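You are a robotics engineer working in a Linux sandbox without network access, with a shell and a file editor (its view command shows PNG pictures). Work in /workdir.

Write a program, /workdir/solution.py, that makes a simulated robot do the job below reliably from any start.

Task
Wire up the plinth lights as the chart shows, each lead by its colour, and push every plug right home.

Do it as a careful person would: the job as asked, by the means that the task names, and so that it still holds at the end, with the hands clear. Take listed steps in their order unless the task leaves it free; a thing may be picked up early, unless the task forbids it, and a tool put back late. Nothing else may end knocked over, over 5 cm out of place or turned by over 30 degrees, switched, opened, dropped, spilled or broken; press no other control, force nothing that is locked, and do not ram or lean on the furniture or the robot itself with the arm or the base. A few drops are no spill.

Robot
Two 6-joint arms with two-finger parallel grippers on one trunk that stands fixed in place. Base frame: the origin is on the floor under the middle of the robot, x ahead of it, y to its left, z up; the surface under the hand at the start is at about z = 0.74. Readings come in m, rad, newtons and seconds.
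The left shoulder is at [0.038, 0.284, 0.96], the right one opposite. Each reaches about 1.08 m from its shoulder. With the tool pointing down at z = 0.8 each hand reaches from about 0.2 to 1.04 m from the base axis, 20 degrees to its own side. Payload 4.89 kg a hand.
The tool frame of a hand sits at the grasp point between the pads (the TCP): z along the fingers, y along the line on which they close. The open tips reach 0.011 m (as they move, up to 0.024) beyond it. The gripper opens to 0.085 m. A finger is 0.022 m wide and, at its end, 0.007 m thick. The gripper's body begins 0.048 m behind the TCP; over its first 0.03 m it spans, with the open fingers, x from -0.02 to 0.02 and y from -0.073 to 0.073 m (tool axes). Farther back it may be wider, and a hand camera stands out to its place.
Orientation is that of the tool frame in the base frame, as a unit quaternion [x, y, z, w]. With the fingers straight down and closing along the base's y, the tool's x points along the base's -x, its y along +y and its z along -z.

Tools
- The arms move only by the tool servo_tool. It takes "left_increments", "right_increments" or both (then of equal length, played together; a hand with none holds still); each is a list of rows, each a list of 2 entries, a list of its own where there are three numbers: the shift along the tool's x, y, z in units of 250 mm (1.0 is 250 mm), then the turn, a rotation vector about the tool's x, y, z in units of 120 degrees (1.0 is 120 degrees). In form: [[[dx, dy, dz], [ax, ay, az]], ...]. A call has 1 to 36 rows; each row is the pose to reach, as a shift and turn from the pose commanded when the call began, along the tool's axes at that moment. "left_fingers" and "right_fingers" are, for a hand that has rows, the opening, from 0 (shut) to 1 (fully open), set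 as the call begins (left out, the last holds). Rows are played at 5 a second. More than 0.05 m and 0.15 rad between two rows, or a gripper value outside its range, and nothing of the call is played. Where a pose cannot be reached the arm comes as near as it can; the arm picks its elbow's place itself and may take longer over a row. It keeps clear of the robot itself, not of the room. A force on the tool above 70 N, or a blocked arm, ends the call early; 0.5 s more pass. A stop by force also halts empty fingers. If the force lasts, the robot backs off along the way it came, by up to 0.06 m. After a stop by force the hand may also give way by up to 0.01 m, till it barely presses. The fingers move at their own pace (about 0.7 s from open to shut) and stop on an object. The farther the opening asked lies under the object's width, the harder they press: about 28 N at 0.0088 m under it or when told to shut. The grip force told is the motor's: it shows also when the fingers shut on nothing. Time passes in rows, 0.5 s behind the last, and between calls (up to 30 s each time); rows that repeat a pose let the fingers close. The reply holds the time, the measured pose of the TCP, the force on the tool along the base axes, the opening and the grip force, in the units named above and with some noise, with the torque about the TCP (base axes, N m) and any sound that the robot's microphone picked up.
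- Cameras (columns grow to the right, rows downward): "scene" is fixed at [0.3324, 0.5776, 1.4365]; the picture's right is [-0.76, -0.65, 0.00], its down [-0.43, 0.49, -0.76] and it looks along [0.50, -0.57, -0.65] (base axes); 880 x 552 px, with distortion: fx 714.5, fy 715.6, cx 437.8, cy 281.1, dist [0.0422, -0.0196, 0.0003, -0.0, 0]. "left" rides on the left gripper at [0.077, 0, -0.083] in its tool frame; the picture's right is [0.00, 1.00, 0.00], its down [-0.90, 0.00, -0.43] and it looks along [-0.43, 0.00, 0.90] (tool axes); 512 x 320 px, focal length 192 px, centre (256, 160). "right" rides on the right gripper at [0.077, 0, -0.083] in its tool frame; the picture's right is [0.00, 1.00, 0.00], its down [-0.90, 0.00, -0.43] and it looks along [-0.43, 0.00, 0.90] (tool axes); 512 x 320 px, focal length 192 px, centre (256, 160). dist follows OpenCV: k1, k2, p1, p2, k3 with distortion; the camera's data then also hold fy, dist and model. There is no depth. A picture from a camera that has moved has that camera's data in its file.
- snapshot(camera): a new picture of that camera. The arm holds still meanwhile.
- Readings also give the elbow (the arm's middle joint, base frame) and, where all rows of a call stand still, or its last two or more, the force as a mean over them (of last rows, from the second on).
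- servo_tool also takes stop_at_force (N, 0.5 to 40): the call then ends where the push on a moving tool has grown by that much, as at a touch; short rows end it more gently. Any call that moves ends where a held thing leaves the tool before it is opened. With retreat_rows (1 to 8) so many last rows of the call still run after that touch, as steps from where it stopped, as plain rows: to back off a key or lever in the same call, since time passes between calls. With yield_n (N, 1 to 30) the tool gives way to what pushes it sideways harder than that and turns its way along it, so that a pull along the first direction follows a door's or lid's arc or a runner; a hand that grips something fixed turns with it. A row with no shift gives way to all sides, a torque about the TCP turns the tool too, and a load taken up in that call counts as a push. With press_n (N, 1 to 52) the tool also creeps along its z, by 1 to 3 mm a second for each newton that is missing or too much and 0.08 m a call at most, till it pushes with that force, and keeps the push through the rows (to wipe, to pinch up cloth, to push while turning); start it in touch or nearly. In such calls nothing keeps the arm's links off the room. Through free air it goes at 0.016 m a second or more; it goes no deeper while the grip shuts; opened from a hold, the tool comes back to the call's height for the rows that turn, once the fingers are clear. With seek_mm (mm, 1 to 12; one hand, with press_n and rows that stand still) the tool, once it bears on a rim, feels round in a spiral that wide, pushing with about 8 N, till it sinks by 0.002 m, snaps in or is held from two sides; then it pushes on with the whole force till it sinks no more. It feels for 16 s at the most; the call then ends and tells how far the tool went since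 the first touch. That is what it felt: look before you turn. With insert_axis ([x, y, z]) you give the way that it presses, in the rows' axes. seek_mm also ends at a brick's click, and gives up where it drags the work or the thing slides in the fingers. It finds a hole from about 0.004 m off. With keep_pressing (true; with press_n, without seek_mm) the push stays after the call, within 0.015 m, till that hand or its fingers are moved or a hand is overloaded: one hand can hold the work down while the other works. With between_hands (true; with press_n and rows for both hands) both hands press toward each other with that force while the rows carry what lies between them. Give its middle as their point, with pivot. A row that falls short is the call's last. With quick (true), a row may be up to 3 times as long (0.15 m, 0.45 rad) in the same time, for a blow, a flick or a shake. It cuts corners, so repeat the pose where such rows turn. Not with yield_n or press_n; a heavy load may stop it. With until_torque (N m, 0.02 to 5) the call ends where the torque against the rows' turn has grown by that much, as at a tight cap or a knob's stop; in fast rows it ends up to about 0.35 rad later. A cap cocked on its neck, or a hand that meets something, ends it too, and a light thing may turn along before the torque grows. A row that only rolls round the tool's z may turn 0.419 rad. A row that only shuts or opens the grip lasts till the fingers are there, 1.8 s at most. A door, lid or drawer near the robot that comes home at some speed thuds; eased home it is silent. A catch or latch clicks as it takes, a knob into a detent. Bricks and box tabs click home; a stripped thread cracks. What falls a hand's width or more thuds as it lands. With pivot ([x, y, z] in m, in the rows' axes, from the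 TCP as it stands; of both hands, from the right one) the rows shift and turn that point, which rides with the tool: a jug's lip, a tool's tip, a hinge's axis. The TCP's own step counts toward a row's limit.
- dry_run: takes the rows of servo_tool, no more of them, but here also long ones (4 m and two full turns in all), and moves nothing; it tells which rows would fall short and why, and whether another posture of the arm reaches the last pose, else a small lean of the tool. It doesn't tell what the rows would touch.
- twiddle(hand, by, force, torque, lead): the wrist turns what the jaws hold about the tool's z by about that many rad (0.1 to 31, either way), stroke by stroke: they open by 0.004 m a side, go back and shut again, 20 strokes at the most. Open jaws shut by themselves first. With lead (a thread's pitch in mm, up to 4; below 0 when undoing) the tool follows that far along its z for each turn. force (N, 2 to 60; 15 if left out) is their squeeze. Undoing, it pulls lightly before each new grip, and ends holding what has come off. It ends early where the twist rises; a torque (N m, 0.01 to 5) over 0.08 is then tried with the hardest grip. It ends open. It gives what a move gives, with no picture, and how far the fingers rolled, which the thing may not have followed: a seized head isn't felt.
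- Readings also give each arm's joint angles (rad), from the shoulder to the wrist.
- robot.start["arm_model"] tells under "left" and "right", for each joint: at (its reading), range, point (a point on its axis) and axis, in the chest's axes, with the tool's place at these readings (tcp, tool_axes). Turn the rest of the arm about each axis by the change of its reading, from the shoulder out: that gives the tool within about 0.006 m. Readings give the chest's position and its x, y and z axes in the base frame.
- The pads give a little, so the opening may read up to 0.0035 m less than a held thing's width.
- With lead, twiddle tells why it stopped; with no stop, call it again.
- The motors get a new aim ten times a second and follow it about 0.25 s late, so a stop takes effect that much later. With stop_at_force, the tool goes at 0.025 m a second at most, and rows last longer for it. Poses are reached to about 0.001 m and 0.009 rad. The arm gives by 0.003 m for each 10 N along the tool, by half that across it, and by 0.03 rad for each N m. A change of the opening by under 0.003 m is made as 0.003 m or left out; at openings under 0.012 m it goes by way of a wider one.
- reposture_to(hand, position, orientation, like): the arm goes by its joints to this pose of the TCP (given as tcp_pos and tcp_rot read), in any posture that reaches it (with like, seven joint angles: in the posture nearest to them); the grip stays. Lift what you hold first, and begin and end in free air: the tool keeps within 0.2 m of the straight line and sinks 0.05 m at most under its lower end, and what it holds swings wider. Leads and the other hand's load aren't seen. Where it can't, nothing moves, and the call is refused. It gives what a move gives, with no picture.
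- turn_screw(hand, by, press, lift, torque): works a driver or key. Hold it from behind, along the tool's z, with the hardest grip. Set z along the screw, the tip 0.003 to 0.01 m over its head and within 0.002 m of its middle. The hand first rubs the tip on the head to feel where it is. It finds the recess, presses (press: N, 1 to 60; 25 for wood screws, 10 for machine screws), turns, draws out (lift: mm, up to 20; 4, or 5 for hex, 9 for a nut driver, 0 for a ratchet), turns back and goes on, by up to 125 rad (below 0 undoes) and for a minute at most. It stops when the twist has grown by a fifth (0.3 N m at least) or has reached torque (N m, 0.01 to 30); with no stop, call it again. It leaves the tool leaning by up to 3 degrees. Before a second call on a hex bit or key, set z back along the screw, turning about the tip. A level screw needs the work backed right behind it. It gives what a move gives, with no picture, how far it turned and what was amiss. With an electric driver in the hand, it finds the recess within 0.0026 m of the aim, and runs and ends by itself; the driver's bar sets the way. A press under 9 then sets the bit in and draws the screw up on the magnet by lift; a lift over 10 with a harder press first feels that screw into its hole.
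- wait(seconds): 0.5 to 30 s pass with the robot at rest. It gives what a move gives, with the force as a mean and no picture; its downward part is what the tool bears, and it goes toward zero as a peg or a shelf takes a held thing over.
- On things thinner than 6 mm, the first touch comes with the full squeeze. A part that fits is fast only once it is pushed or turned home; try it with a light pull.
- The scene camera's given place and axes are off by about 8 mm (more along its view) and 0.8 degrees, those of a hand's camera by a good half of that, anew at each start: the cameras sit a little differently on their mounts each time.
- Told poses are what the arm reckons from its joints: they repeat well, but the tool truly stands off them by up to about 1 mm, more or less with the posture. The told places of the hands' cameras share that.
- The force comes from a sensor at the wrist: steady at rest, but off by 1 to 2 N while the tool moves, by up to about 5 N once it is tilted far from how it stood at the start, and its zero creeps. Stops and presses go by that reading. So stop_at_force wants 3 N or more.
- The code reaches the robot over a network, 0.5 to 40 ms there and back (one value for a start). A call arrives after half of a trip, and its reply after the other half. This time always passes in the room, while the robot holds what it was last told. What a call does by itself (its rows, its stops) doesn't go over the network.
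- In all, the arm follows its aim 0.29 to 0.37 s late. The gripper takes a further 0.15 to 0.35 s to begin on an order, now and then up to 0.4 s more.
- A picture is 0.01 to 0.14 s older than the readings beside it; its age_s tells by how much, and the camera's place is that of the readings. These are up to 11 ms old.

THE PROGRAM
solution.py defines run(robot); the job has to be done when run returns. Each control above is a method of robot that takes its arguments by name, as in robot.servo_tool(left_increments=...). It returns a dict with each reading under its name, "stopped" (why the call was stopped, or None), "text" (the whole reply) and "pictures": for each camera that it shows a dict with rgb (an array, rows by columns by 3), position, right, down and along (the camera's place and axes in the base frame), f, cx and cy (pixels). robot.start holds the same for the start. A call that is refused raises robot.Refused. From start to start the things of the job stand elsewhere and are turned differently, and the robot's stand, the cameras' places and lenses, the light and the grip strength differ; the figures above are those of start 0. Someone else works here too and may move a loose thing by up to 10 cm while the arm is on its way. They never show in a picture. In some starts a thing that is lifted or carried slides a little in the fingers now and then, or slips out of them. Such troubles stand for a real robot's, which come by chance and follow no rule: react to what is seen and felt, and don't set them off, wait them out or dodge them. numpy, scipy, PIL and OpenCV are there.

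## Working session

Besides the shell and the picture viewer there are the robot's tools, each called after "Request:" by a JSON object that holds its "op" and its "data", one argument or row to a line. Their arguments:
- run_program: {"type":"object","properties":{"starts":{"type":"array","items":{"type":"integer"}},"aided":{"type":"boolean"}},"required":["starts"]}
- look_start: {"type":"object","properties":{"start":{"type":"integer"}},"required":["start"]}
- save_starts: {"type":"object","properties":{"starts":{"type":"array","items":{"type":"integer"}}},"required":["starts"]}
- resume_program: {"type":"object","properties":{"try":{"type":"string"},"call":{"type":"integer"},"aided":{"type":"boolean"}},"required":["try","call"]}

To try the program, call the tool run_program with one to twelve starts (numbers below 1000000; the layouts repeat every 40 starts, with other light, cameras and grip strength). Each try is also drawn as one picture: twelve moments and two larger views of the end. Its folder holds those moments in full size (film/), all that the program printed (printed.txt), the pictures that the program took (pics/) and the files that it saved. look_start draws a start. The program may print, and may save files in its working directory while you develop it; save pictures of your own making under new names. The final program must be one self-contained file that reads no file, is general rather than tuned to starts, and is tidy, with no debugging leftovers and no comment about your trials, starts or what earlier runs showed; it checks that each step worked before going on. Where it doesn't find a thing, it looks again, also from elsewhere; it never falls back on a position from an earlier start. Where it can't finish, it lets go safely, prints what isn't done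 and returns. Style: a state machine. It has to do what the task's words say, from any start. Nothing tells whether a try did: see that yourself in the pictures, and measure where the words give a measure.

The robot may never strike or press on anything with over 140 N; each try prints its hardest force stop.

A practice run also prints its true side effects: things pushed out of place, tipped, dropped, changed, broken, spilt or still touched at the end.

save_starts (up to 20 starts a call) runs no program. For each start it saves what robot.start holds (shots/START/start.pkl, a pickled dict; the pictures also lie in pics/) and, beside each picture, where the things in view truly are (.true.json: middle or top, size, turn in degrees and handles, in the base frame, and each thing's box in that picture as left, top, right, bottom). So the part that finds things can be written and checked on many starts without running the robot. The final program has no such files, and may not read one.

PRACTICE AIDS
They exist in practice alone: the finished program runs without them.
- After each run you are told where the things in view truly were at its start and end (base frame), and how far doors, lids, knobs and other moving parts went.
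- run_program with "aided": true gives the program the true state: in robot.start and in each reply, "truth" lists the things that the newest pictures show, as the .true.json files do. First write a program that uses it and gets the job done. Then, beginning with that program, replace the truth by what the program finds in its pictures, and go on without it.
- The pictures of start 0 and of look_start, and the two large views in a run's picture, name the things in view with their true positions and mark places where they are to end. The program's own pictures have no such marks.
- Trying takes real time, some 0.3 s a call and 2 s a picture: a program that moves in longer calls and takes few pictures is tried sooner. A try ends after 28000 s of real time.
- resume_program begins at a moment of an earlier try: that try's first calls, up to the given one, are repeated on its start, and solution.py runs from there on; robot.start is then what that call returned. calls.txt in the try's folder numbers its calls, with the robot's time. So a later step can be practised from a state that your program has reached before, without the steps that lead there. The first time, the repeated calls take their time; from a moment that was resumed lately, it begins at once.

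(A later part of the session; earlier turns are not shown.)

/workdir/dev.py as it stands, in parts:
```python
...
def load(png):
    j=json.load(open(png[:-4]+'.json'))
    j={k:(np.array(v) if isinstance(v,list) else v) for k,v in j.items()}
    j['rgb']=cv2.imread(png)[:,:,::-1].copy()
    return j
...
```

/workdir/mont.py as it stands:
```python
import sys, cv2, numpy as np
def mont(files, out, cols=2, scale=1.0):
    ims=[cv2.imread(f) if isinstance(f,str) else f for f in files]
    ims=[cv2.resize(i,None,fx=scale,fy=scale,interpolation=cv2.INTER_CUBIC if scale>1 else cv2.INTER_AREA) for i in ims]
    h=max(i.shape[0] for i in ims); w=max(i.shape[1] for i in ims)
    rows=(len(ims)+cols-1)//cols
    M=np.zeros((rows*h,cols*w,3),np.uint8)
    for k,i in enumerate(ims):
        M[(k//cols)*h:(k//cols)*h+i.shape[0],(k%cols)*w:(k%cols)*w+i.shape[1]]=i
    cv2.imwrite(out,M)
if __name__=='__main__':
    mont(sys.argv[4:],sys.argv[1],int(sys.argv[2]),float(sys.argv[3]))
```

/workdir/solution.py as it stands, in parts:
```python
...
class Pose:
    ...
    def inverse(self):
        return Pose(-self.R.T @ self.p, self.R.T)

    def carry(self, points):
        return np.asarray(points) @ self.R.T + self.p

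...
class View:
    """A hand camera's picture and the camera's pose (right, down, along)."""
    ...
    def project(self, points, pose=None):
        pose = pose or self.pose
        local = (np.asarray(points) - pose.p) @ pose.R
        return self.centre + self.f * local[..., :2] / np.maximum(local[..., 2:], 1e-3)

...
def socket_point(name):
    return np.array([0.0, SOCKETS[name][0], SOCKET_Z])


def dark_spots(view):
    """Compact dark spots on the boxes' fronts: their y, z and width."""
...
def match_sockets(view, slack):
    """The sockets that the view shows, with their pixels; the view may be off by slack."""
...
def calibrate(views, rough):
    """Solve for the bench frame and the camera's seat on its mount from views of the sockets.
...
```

Request:
{"op": "run_program", "data": {
  "starts": [4,9,10,14,17,22,15,29],
  "aided": true
}}

```text
start 4: the program ran to its end; ended at 41 s after 46 calls; force stops 0; side effects: none; picture: runs/007_start4/film.png
truly, at the start (base frame, m): black lead middle [0.731, 0.221, 0.743]; black plug middle [0.836, 0.272, 0.746], turned -95.0 degrees; black plug middle [0.829, 0.2, 0.746], turned -95.0 degrees; white lead middle [0.643, 0.237, 0.743]; white plug middle [0.738, 0.273, 0.746], turned -90.0 degrees; white plug middle [0.738, 0.201, 0.747], turned -90.0 degrees; yellow lead middle [0.731, -0.068, 0.743]; yellow plug middle [0.816, -0.013, 0.746], turned -78.0 degrees; yellow plug middle [0.831, -0.083, 0.746], turned -78.0 degrees; red lead middle [0.716, 0.116, 0.743]; red plug middle [0.826, 0.144, 0.746], turned -94.0 degrees; red plug middle [0.82, 0.072, 0.746], turned -94.0 degrees; blue lead middle [0.656, -0.209, 0.743]; blue plug middle [0.744, -0.164, 0.746], turned -84.0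 degrees; blue plug middle [0.752, -0.235, 0.746], turned -84.0 degrees; green lead middle [0.757, -0.158, 0.743]
truly, at the end (base frame, m): black lead middle [0.731, 0.221, 0.743]; black plug middle [0.836, 0.272, 0.746], turned -95.0 degrees; black plug middle [0.829, 0.2, 0.746], turned -95.0 degrees; white lead middle [0.643, 0.237, 0.743]; white plug middle [0.738, 0.273, 0.746], turned -90.0 degrees; white plug middle [0.738, 0.201, 0.747], turned -90.0 degrees; yellow lead middle [0.731, -0.068, 0.743]; yellow plug middle [0.816, -0.013, 0.746], turned -78.0 degrees; yellow plug middle [0.831, -0.083, 0.746], turned -78.0 degrees; red lead middle [0.716, 0.116, 0.743]; red plug middle [0.826, 0.144, 0.746], turned -94.0 degrees; red plug middle [0.82, 0.072, 0.746], turned -94.0 degrees; blue lead middle [0.656, -0.209, 0.743]; blue plug middle [0.744, -0.164, 0.746], turned -84.0 degrees; blue plug middle [0.752, -0.235, 0.746], turned -84.0 degrees; green lead middle [0.757, -0.158, 0.743]

start 9: the program ran to its end; ended at 43 s after 46 calls; force stops 0; side effects: none; picture: runs/007_start9/film.png
truly, at the start (base frame, m): black lead middle [0.741, 0.096, 0.743]; black plug middle [0.834, 0.148, 0.746], turned -82.0 degrees; black plug middle [0.858, 0.079, 0.746], turned -84.0 degrees; white lead middle [0.689, 0.332, 0.743]; white plug middle [0.775, 0.385, 0.746], turned -79.0 degrees; white plug middle [0.789, 0.314, 0.746], turned -79.0 degrees; yellow lead middle [0.678, -0.008, 0.743]; yellow plug middle [0.779, -0.018, 0.746], turned -116.0 degrees; yellow plug middle [0.747, -0.082, 0.746], turned -116.0 degrees; red lead middle [0.722, 0.096, 0.745]; red plug middle [0.849, 0.116, 0.746], turned -90.0 degrees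; red plug middle [0.803, 0.039, 0.746], turned -95.0 degrees; blue lead middle [0.72, -0.378, 0.743]; blue plug middle [0.785, -0.303, 0.746], turned -62.0 degrees; blue plug middle [0.819, -0.366, 0.746], turned -62.0 degrees; green lead middle [0.712, -0.167, 0.743]
truly, at the end (base frame, m): black lead middle [0.741, 0.096, 0.743]; black plug middle [0.834, 0.148, 0.746], turned -82.0 degrees; black plug middle [0.858, 0.079, 0.746], turned -84.0 degrees; white lead middle [0.689, 0.332, 0.743]; white plug middle [0.775, 0.385, 0.746], turned -79.0 degrees; white plug middle [0.789, 0.314, 0.746], turned -79.0 degrees; yellow lead middle [0.678, -0.008, 0.743]; yellow plug middle [0.779, -0.018, 0.746], turned -116.0 degrees; yellow plug middle [0.747, -0.082, 0.746], turned -116.0 degrees; red lead middle [0.722, 0.096, 0.745]; red plug middle [0.849, 0.116, 0.746], turned -90.0 degrees; red plug middle [0.803, 0.039, 0.746], turned -95.0 degrees; blue lead middle [0.72, -0.378, 0.743]; blue plug middle [0.785, -0.303, 0.746], turned -62.0 degrees; blue plug middle [0.819, -0.366, 0.746], turned -62.0 degrees; green lead middle [0.712, -0.167, 0.743]

start 10: the program ran to its end; ended at 41 s after 46 calls; force stops 0; side effects: none; picture: runs/007_start10/film.png
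truly, at the start (base frame, m): black lead middle [0.632, 0.145, 0.743]; black plug middle [0.74, 0.179, 0.747], turned -92.0 degrees; black plug middle [0.738, 0.107, 0.746], turned -91.0 degrees; white lead middle [0.708, 0.192, 0.743]; white plug middle [0.795, 0.245, 0.746], turned -79.0 degrees; white plug middle [0.808, 0.174, 0.746], turned -79.0 degrees; yellow lead middle [0.589, 0.015, 0.742]; yellow plug middle [0.688, 0.037, 0.747], turned -98.0 degrees; yellow plug middle [0.677, -0.034, 0.746], turned -98.0 degrees; red lead middle [0.681, 0.027, 0.743]; red plug middle [0.78, 0.058, 0.746], turned -84.0 degrees; red plug middle [0.787, -0.014, 0.746], turned -84.0 degrees; blue lead middle [0.68, -0.445, 0.743]; blue plug middle [0.741, -0.365, 0.746], turned -59.0 degrees; blue plug middle [0.779, -0.427, 0.746], turned -59.0 degrees; green lead middle [0.712, -0.183, 0.743]
truly, at the end (base frame, m): black lead middle [0.632, 0.145, 0.743]; black plug middle [0.74, 0.179, 0.747], turned -92.0 degrees; black plug middle [0.738, 0.107, 0.746], turned -91.0 degrees; white lead middle [0.708, 0.192, 0.743]; white plug middle [0.795, 0.245, 0.746], turned -79.0 degrees; white plug middle [0.808, 0.174, 0.746], turned -79.0 degrees; yellow lead middle [0.589, 0.015, 0.742]; yellow plug middle [0.688, 0.037, 0.747], turned -98.0 degrees; yellow plug middle [0.677, -0.034, 0.746], turned -98.0 degrees; red lead middle [0.681, 0.027, 0.743]; red plug middle [0.78, 0.058, 0.746], turned -84.0 degrees; red plug middle [0.787, -0.014, 0.746], turned -84.0 degrees; blue lead middle [0.68, -0.445, 0.743]; blue plug middle [0.741, -0.365, 0.746], turned -59.0 degrees; blue plug middle [0.779, -0.427, 0.746], turned -59.0 degrees; green lead middle [0.712,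 -0.183, 0.743]

start 14: the program ran to its end; ended at 39 s after 46 calls; force stops 0; side effects: none; picture: runs/007_start14/film.png
truly, at the start (base frame, m): black lead middle [0.665, 0.128, 0.743]; black plug middle [0.776, 0.175, 0.746], turned -75.0 degrees; black plug middle [0.767, 0.097, 0.746], turned -84.0 degrees; white lead middle [0.637, 0.34, 0.743]; white plug middle [0.737, 0.322, 0.746], turned -121.0 degrees; white plug middle [0.7, 0.26, 0.746], turned -121.0 degrees; yellow lead middle [0.673, -0.087, 0.743]; yellow plug middle [0.771, -0.065, 0.746], turned -98.0 degrees; yellow plug middle [0.761, -0.136, 0.746], turned -98.0 degrees; red lead middle [0.695, 0.037, 0.743]; red plug middle [0.809, 0.049, 0.746], turned -92.0 degrees; red plug middle [0.792, -0.016, 0.746], turned -104.0 degrees; blue lead middle [0.699, -0.377, 0.743]; blue plug middle [0.774, -0.312, 0.746], turned -70.0 degrees; blue plug middle [0.798, -0.379, 0.746], turned -70.0 degrees; green lead middle [0.681, -0.259, 0.743]
truly, at the end (base frame, m): black lead middle [0.665, 0.128, 0.743]; black plug middle [0.776, 0.175, 0.746], turned -75.0 degrees; black plug middle [0.767, 0.097, 0.746], turned -84.0 degrees; white lead middle [0.637, 0.34, 0.743]; white plug middle [0.737, 0.322, 0.746], turned -121.0 degrees; white plug middle [0.7, 0.26, 0.746], turned -121.0 degrees; yellow lead middle [0.673, -0.087, 0.743]; yellow plug middle [0.771, -0.065, 0.746], turned -98.0 degrees; yellow plug middle [0.761, -0.136, 0.746], turned -98.0 degrees; red lead middle [0.695, 0.037, 0.743]; red plug middle [0.809, 0.049, 0.746], turned -92.0 degrees; red plug middle [0.792, -0.016, 0.746], turned -104.0 degrees; blue lead middle [0.699, -0.377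, 0.743]; blue plug middle [0.774, -0.312, 0.746], turned -70.0 degrees; blue plug middle [0.798, -0.379, 0.746], turned -70.0 degrees; green lead middle [0.681, -0.259, 0.743]

start 17: the program ran to its end; ended at 40 s after 46 calls; force stops 0; side effects: none; picture: runs/007_start17/film.png
truly, at the start (base frame, m): black lead middle [0.647, 0.117, 0.743]; black plug middle [0.743, 0.176, 0.746], turned -77.0 degrees; black plug middle [0.76, 0.106, 0.746], turned -77.0 degrees; white lead middle [0.609, 0.259, 0.743]; white plug middle [0.696, 0.311, 0.746], turned -80.0 degrees; white plug middle [0.708, 0.24, 0.746], turned -80.0 degrees; yellow lead middle [0.668, -0.093, 0.743]; yellow plug middle [0.754, -0.04, 0.746], turned -79.0 degrees; yellow plug middle [0.768, -0.11, 0.746], turned -79.0 degrees; red lead middle [0.644, 0.03, 0.743]; red plug middle [0.749, 0.071, 0.746], turned -87.0 degrees; red plug middle [0.753, -0.001, 0.746], turned -87.0 degrees; blue lead middle [0.717, -0.354, 0.743]; blue plug middle [0.815, -0.334, 0.746], turned -100.0 degrees; blue plug middle [0.803, -0.405, 0.746], turned -100.0 degrees; green lead middle [0.649, -0.234, 0.743]
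truly, at the end (base frame, m): black lead middle [0.647, 0.117, 0.743]; black plug middle [0.743, 0.176, 0.746], turned -77.0 degrees; black plug middle [0.76, 0.106, 0.746], turned -77.0 degrees; white lead middle [0.609, 0.259, 0.743]; white plug middle [0.696, 0.311, 0.746], turned -80.0 degrees; white plug middle [0.708, 0.24, 0.746], turned -80.0 degrees; yellow lead middle [0.668, -0.093, 0.743]; yellow plug middle [0.754, -0.04, 0.746], turned -79.0 degrees; yellow plug middle [0.768, -0.11, 0.746], turned -79.0 degrees; red lead middle [0.644, 0.03, 0.743]; red plug middle [0.749, 0.071, 0.746], turned -87.0 degrees; red plug middle [0.753, -0.001, 0.746], turned -87.0 degrees; blue lead middle [0.717, -0.354, 0.743]; blue plug middle [0.815, -0.334, 0.746], turned -100.0 degrees; blue plug middle [0.803, -0.405, 0.746], turned -100.0 degrees; green lead middle [0.649, -0.234, 0.743]

start 22: the program ran to its end; ended at 42 s after 46 calls; force stops 0; side effects: none; picture: runs/007_start22/film.png
truly, at the start (base frame, m): black lead middle [0.694, 0.191, 0.743]; black plug middle [0.807, 0.198, 0.746], turned -105.0 degrees; black plug middle [0.789, 0.129, 0.746], turned -105.0 degrees; white lead middle [0.634, 0.32, 0.743]; white plug middle [0.734, 0.338, 0.746], turned -100.0 degrees; white plug middle [0.721, 0.267, 0.746], turned -100.0 degrees; yellow lead middle [0.705, -0.098, 0.743]; yellow plug middle [0.805, -0.064, 0.746], turned -103.0 degrees; yellow plug middle [0.788, -0.134, 0.746], turned -103.0 degrees; red lead middle [0.657, 0.007, 0.743]; red plug middle [0.762, 0.047, 0.746], turned -88.0 degrees; red plug middle [0.765, -0.025, 0.746], turned -88.0 degrees; blue lead middle [0.599, -0.385, 0.743]; blue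 plug middle [0.68, -0.328, 0.746], turned -76.0 degrees; blue plug middle [0.698, -0.398, 0.746], turned -76.0 degrees; green lead middle [0.612, -0.163, 0.743]
truly, at the end (base frame, m): black lead middle [0.694, 0.191, 0.743]; black plug middle [0.807, 0.198, 0.746], turned -105.0 degrees; black plug middle [0.789, 0.129, 0.746], turned -105.0 degrees; white lead middle [0.634, 0.32, 0.743]; white plug middle [0.734, 0.338, 0.746], turned -100.0 degrees; white plug middle [0.721, 0.267, 0.746], turned -100.0 degrees; yellow lead middle [0.705, -0.098, 0.743]; yellow plug middle [0.805, -0.064, 0.746], turned -103.0 degrees; yellow plug middle [0.788, -0.134, 0.746], turned -103.0 degrees; red lead middle [0.657, 0.007, 0.743]; red plug middle [0.762, 0.047, 0.746], turned -88.0 degrees; red plug middle [0.765, -0.025, 0.746], turned -88.0 degrees; blue lead middle [0.599, -0.385, 0.743]; blue plug middle [0.68, -0.328, 0.746], turned -76.0 degrees; blue plug middle [0.698, -0.398, 0.746], turned -76.0 degrees; green lead middle [0.612, -0.163, 0.743]

start 15: the program ran to its end; ended at 40 s after 46 calls; force stops 0; side effects: none; picture: runs/007_start15/film.png
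truly, at the start (base frame, m): black lead middle [0.687, 0.232, 0.743]; black plug middle [0.8, 0.219, 0.746], turned -114.0 degrees; black plug middle [0.769, 0.155, 0.746], turned -115.0 degrees; white lead middle [0.663, 0.315, 0.744]; white plug middle [0.759, 0.351, 0.746], turned -88.0 degrees; white plug middle [0.758, 0.28, 0.746], turned -91.0 degrees; yellow lead middle [0.752, -0.087, 0.743]; yellow plug middle [0.815, -0.015, 0.746], turned -62.0 degrees; yellow plug middle [0.856, -0.073, 0.746], turned -67.0 degrees; red lead middle [0.737, 0.092, 0.743]; red plug middle [0.85, 0.102, 0.746], turned -104.0 degrees; red plug middle [0.833, 0.032, 0.746], turned -104.0 degrees; blue lead middle [0.76, -0.235, 0.744]; blue plug middle [0.845, -0.183, 0.746], turned -80.0 degrees; blue plug middle [0.858, -0.254, 0.746], turned -80.0 degrees; green lead middle [0.756, -0.18, 0.743]
truly, at the end (base frame, m): black lead middle [0.687, 0.232, 0.743]; black plug middle [0.8, 0.219, 0.746], turned -114.0 degrees; black plug middle [0.769, 0.155, 0.746], turned -115.0 degrees; white lead middle [0.663, 0.315, 0.744]; white plug middle [0.759, 0.351, 0.746], turned -88.0 degrees; white plug middle [0.758, 0.28, 0.746], turned -91.0 degrees; yellow lead middle [0.752, -0.087, 0.743]; yellow plug middle [0.815, -0.015, 0.746], turned -62.0 degrees; yellow plug middle [0.856, -0.073, 0.746], turned -67.0 degrees; red lead middle [0.737, 0.092, 0.743]; red plug middle [0.85, 0.102, 0.746], turned -104.0 degrees; red plug middle [0.833, 0.032, 0.746], turned -104.0 degrees; blue lead middle [0.76, -0.235, 0.744]; blue plug middle [0.845, -0.183, 0.746], turned -80.0 degrees; blue plug middle [0.858, -0.254, 0.746], turned -80.0 degrees; green lead middle [0.756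, -0.18, 0.743]

start 29: the program ran to its end; ended at 42 s after 46 calls; force stops 0; side effects: none; picture: runs/007_start29/film.png
truly, at the start (base frame, m): black lead middle [0.706, 0.24, 0.744]; black plug middle [0.812, 0.281, 0.746], turned -91.0 degrees; black plug middle [0.81, 0.209, 0.746], turned -91.0 degrees; white lead middle [0.647, 0.287, 0.743]; white plug middle [0.743, 0.322, 0.746], turned -91.0 degrees; white plug middle [0.742, 0.25, 0.746], turned -91.0 degrees; yellow lead middle [0.711, -0.039, 0.743]; yellow plug middle [0.796, 0.017, 0.746], turned -78.0 degrees; yellow plug middle [0.811, -0.054, 0.746], turned -77.0 degrees; red lead middle [0.62, 0.171, 0.743]; red plug middle [0.727, 0.207, 0.746], turned -90.0 degrees; red plug middle [0.727, 0.135, 0.746], turned -90.0 degrees; blue lead middle [0.721, -0.346, 0.743]; blue plug middle [0.788, -0.272, 0.746], turned -63.0 degrees; blue plug middle [0.821, -0.337, 0.746], turned -63.0 degrees; green lead middle [0.631, -0.087, 0.744]
truly, at the end (base frame, m): black lead middle [0.706, 0.24, 0.744]; black plug middle [0.812, 0.281, 0.746], turned -91.0 degrees; black plug middle [0.81, 0.209, 0.746], turned -91.0 degrees; white lead middle [0.647, 0.287, 0.743]; white plug middle [0.743, 0.322, 0.746], turned -91.0 degrees; white plug middle [0.742, 0.25, 0.746], turned -91.0 degrees; yellow lead middle [0.711, -0.039, 0.743]; yellow plug middle [0.796, 0.017, 0.746], turned -78.0 degrees; yellow plug middle [0.811, -0.054, 0.746], turned -77.0 degrees; red lead middle [0.62, 0.171, 0.743]; red plug middle [0.727, 0.207, 0.746], turned -90.0 degrees; red plug middle [0.727, 0.135, 0.746], turned -90.0 degrees; blue lead middle [0.721, -0.346, 0.743];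 blue plug middle [0.788, -0.272, 0.746], turned -63.0 degrees; blue plug middle [0.821, -0.337, 0.746], turned -63.0 degrees; green lead middle [0.631, -0.087, 0.744]
```

```bash
cd /workdir; for s in 4 9 10 14 17 22 15 29; do echo $s; grep "^left\|^right" runs/007_start$s/log.txt; done; python3 - <<'E'
import pickle,numpy as np,cv2
from mont import mont
import solution as S
ims=[]
for s in [4,9,10,14,17,22,15,29]:
    D=pickle.load(open(f'runs/007_start{s}/views.pkl','rb'))
    for tag,pic,pose,bench,truth in D[4:]:
        v=S.View(pic,S.Pose(**pose)); b=S.Pose(**bench)
        t=[t for t in truth if t['name']==tag[0] and abs(t['centre'][1]-tag[1])<0.004]
        if not t: ims.append(np.zeros((76,76,3),np.uint8)); continue
        u,w=v.project(b.inverse().carry(t[0]['centre'])).round().astype(int)
        ims.append(pic['rgb'][w-38:w+38,u-38:u+38,::-1].copy())
mont(ims,'v/a.png',12,2.0)
E
```

```text
4
left [0.906122   0.04954917 0.74000982] 0.0011648485378054764 [-0.00214589  0.00289989  0.0026548 ]
right [0.90554171 0.04963907 0.73992634] 0.00017308962478201936 [-0.0031932  -0.00267681  0.00453791]
9
left [0.90569325 0.05006029 0.74093006] -0.001326665292237203 [0.00282195 0.00475028 0.00173423]
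right [0.90603969 0.04983782 0.73995536] -0.0027927231365563365 [0.00394841 0.00346266 0.00044711]
10
left [ 8.55583646e-01 -3.74522063e-04  7.39779161e-01] 0.00017288645738627203 [-0.00273385  0.00123696  0.00191845]
right [0.85515135 0.00088697 0.73947626] 0.0006600544546580146 [ 0.00297818 -0.00152201  0.00378264]
14
left [8.55533409e-01 4.16903509e-05 7.40140630e-01] -0.0008657904863971798 [-0.00038082  0.00355743 -0.0039124 ]
right [ 8.55129968e-01 -2.95886752e-04  7.39167128e-01] 0.0017041080911179354 [-0.00099642 -0.00473454  0.00592178]
17
left [ 8.55803952e-01 -2.33914523e-04  7.39685869e-01] 0.0009887005256660672 [-0.00011469 -0.00074803 -0.00438764]
right [8.55340087e-01 1.68646439e-05 7.40833919e-01] 0.001385907084742313 [ 0.0019125  -0.00713871 -0.00287228]
22
left [8.56114797e-01 4.20668588e-04 7.39407487e-01] 0.0039046264511627174 [ 0.00331181  0.0004214  -0.01046571]
right [8.55275261e-01 2.26450291e-04 7.39720632e-01] 0.001649039629537657 [ 0.00339531 -0.00161637  0.00132791]
15
left [0.90586617 0.04993114 0.7399899 ] 0.00032252632956437406 [ 0.00183632 -0.00370917  0.00096534]
right failed
29
left [0.85585549 0.09994771 0.7398335 ] 0.002974976323662708 [-0.00179725 -0.00017943 -0.00804799]
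right [0.85572401 0.10058062 0.74053337] 0.00022053450291239374 [ 0.00193417  0.00036484 -0.00495262]
```

View /workdir/v/a.png

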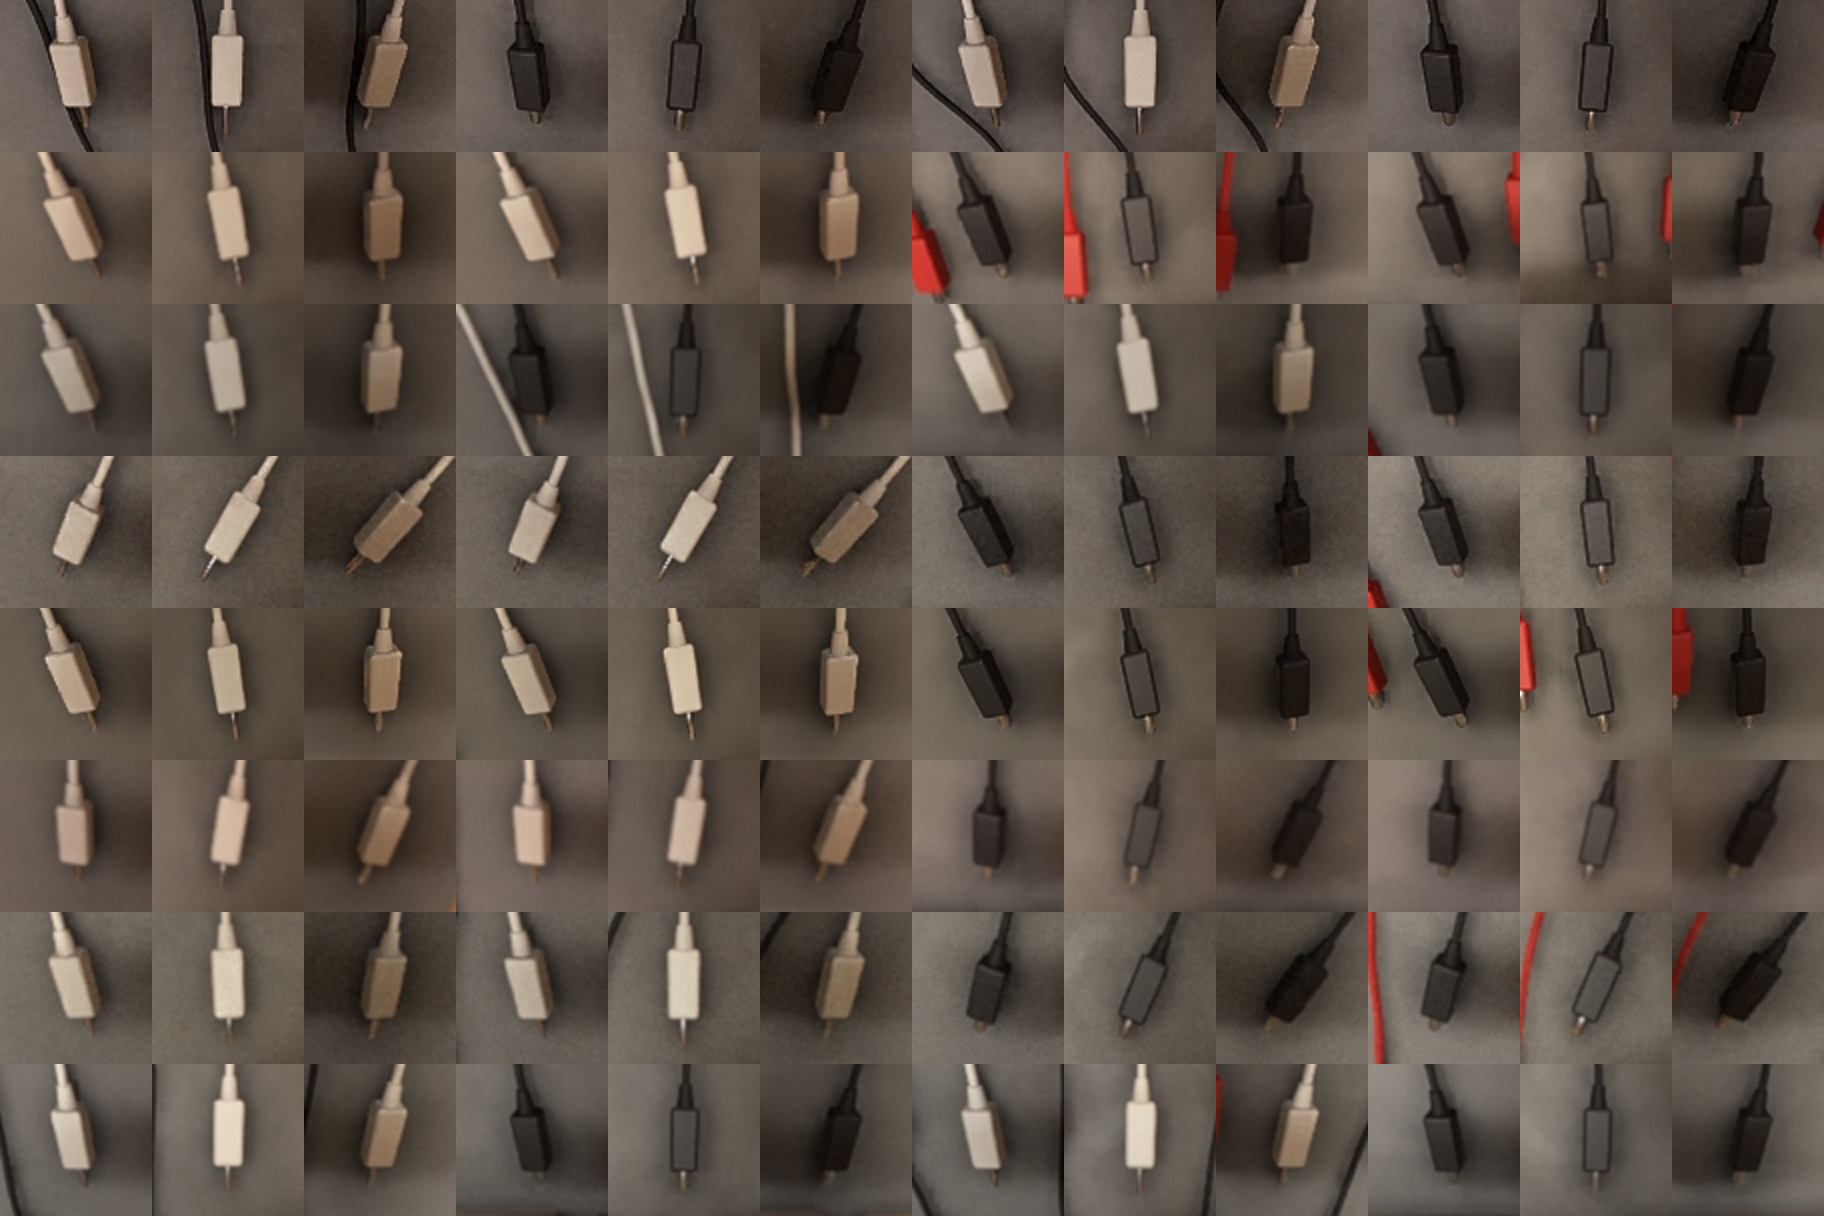

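```bash
cd /workdir; cat > t_cal.py <<'E'
import pickle,numpy as np,cv2,sys,time
from mont import mont
import solution as S
def mk(d):
    R=d['told']['R']
    return S.View(dict(rgb=d['rgb'],position=d['told']['p'],right=R[:,0],down=R[:,1],along=R[:,2],f=d['f'],cx=256,cy=160))
if __name__=='__main__':
  for s in [4,9,10,14,17,22,15,29]:
    rough,V=pickle.load(open(f'runs/007_start{s}/cal.pkl','rb')); rough=S.Pose(**rough)
    for h in V:
        vs=[mk(d) for d in V[h]]; t=time.time()
        r=S.calibrate(vs,rough)
        print(s,h,r and (r[0].p*1000).round(1),[len(S.match_sockets(v,0.005)) for v in vs],round(time.time()-t,2))
        if r is None:
            ims=[]
            for v in vs:
                v.pose=rough.inverse()@v.told
                im=(v.rgb*(0.4+0.6*v.free[...,None]))[:,:,::-1].astype(np.uint8).copy()
                for n in S.SOCKETS: cv2.circle(im,tuple(v.project(S.socket_point(n)).astype(int).tolist()),2,(255,0,0),-1)
                for y,z,w in S.dark_spots(v): cv2.circle(im,tuple(v.project([0,y,z]).astype(int).tolist()),7,(0,255,0),1)
                for n,p in S.match_sockets(v,0.025): cv2.circle(im,tuple(p.astype(int).tolist()),10,(0,0,255),1)
                ims.append(im)
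            mont(ims,'v/a.png',3,1)
E
python3 t_cal.py
```

```text
4 left [906.1  49.5 740. ] [4, 5, 6, 4, 3] 0.27
4 right [905.5  49.6 739.9] [5, 4, 5, 4, 2] 0.2
9 left [905.7  50.1 740.9] [4, 5, 6, 5, 3] 0.2
9 right [906.   49.8 740. ] [4, 4, 5, 4, 2] 0.18
10 left [ 8.556e+02 -4.000e-01  7.398e+02] [4, 5, 6, 4, 4] 0.2
10 right [855.2   0.9 739.5] [5, 4, 5, 4, 3] 0.19
14 left [855.5   0.  740.1] [4, 5, 6, 4, 3] 0.19
14 right [ 8.551e+02 -3.000e-01  7.392e+02] [4, 4, 5, 4, 2] 0.18
17 left [ 8.558e+02 -2.000e-01  7.397e+02] [4, 5, 6, 5, 3] 0.19
17 right [855.3   0.  740.8] [6, 4, 5, 4, 3] 0.19
22 left [8.561e+02 4.000e-01 7.394e+02] [4, 4, 6, 5, 3] 0.18
22 right [8.553e+02 2.000e-01 7.397e+02] [4, 4, 5, 4, 2] 0.18
15 left [905.9  49.9 740. ] [5, 5, 6, 4, 4] 0.2
15 right None [2, 0, 2, 0, 0] 0.18
29 left [855.9  99.9 739.8] [4, 5, 6, 4, 3] 0.2
29 right [855.7 100.6 740.5] [5, 4, 5, 4, 2] 0.2
```

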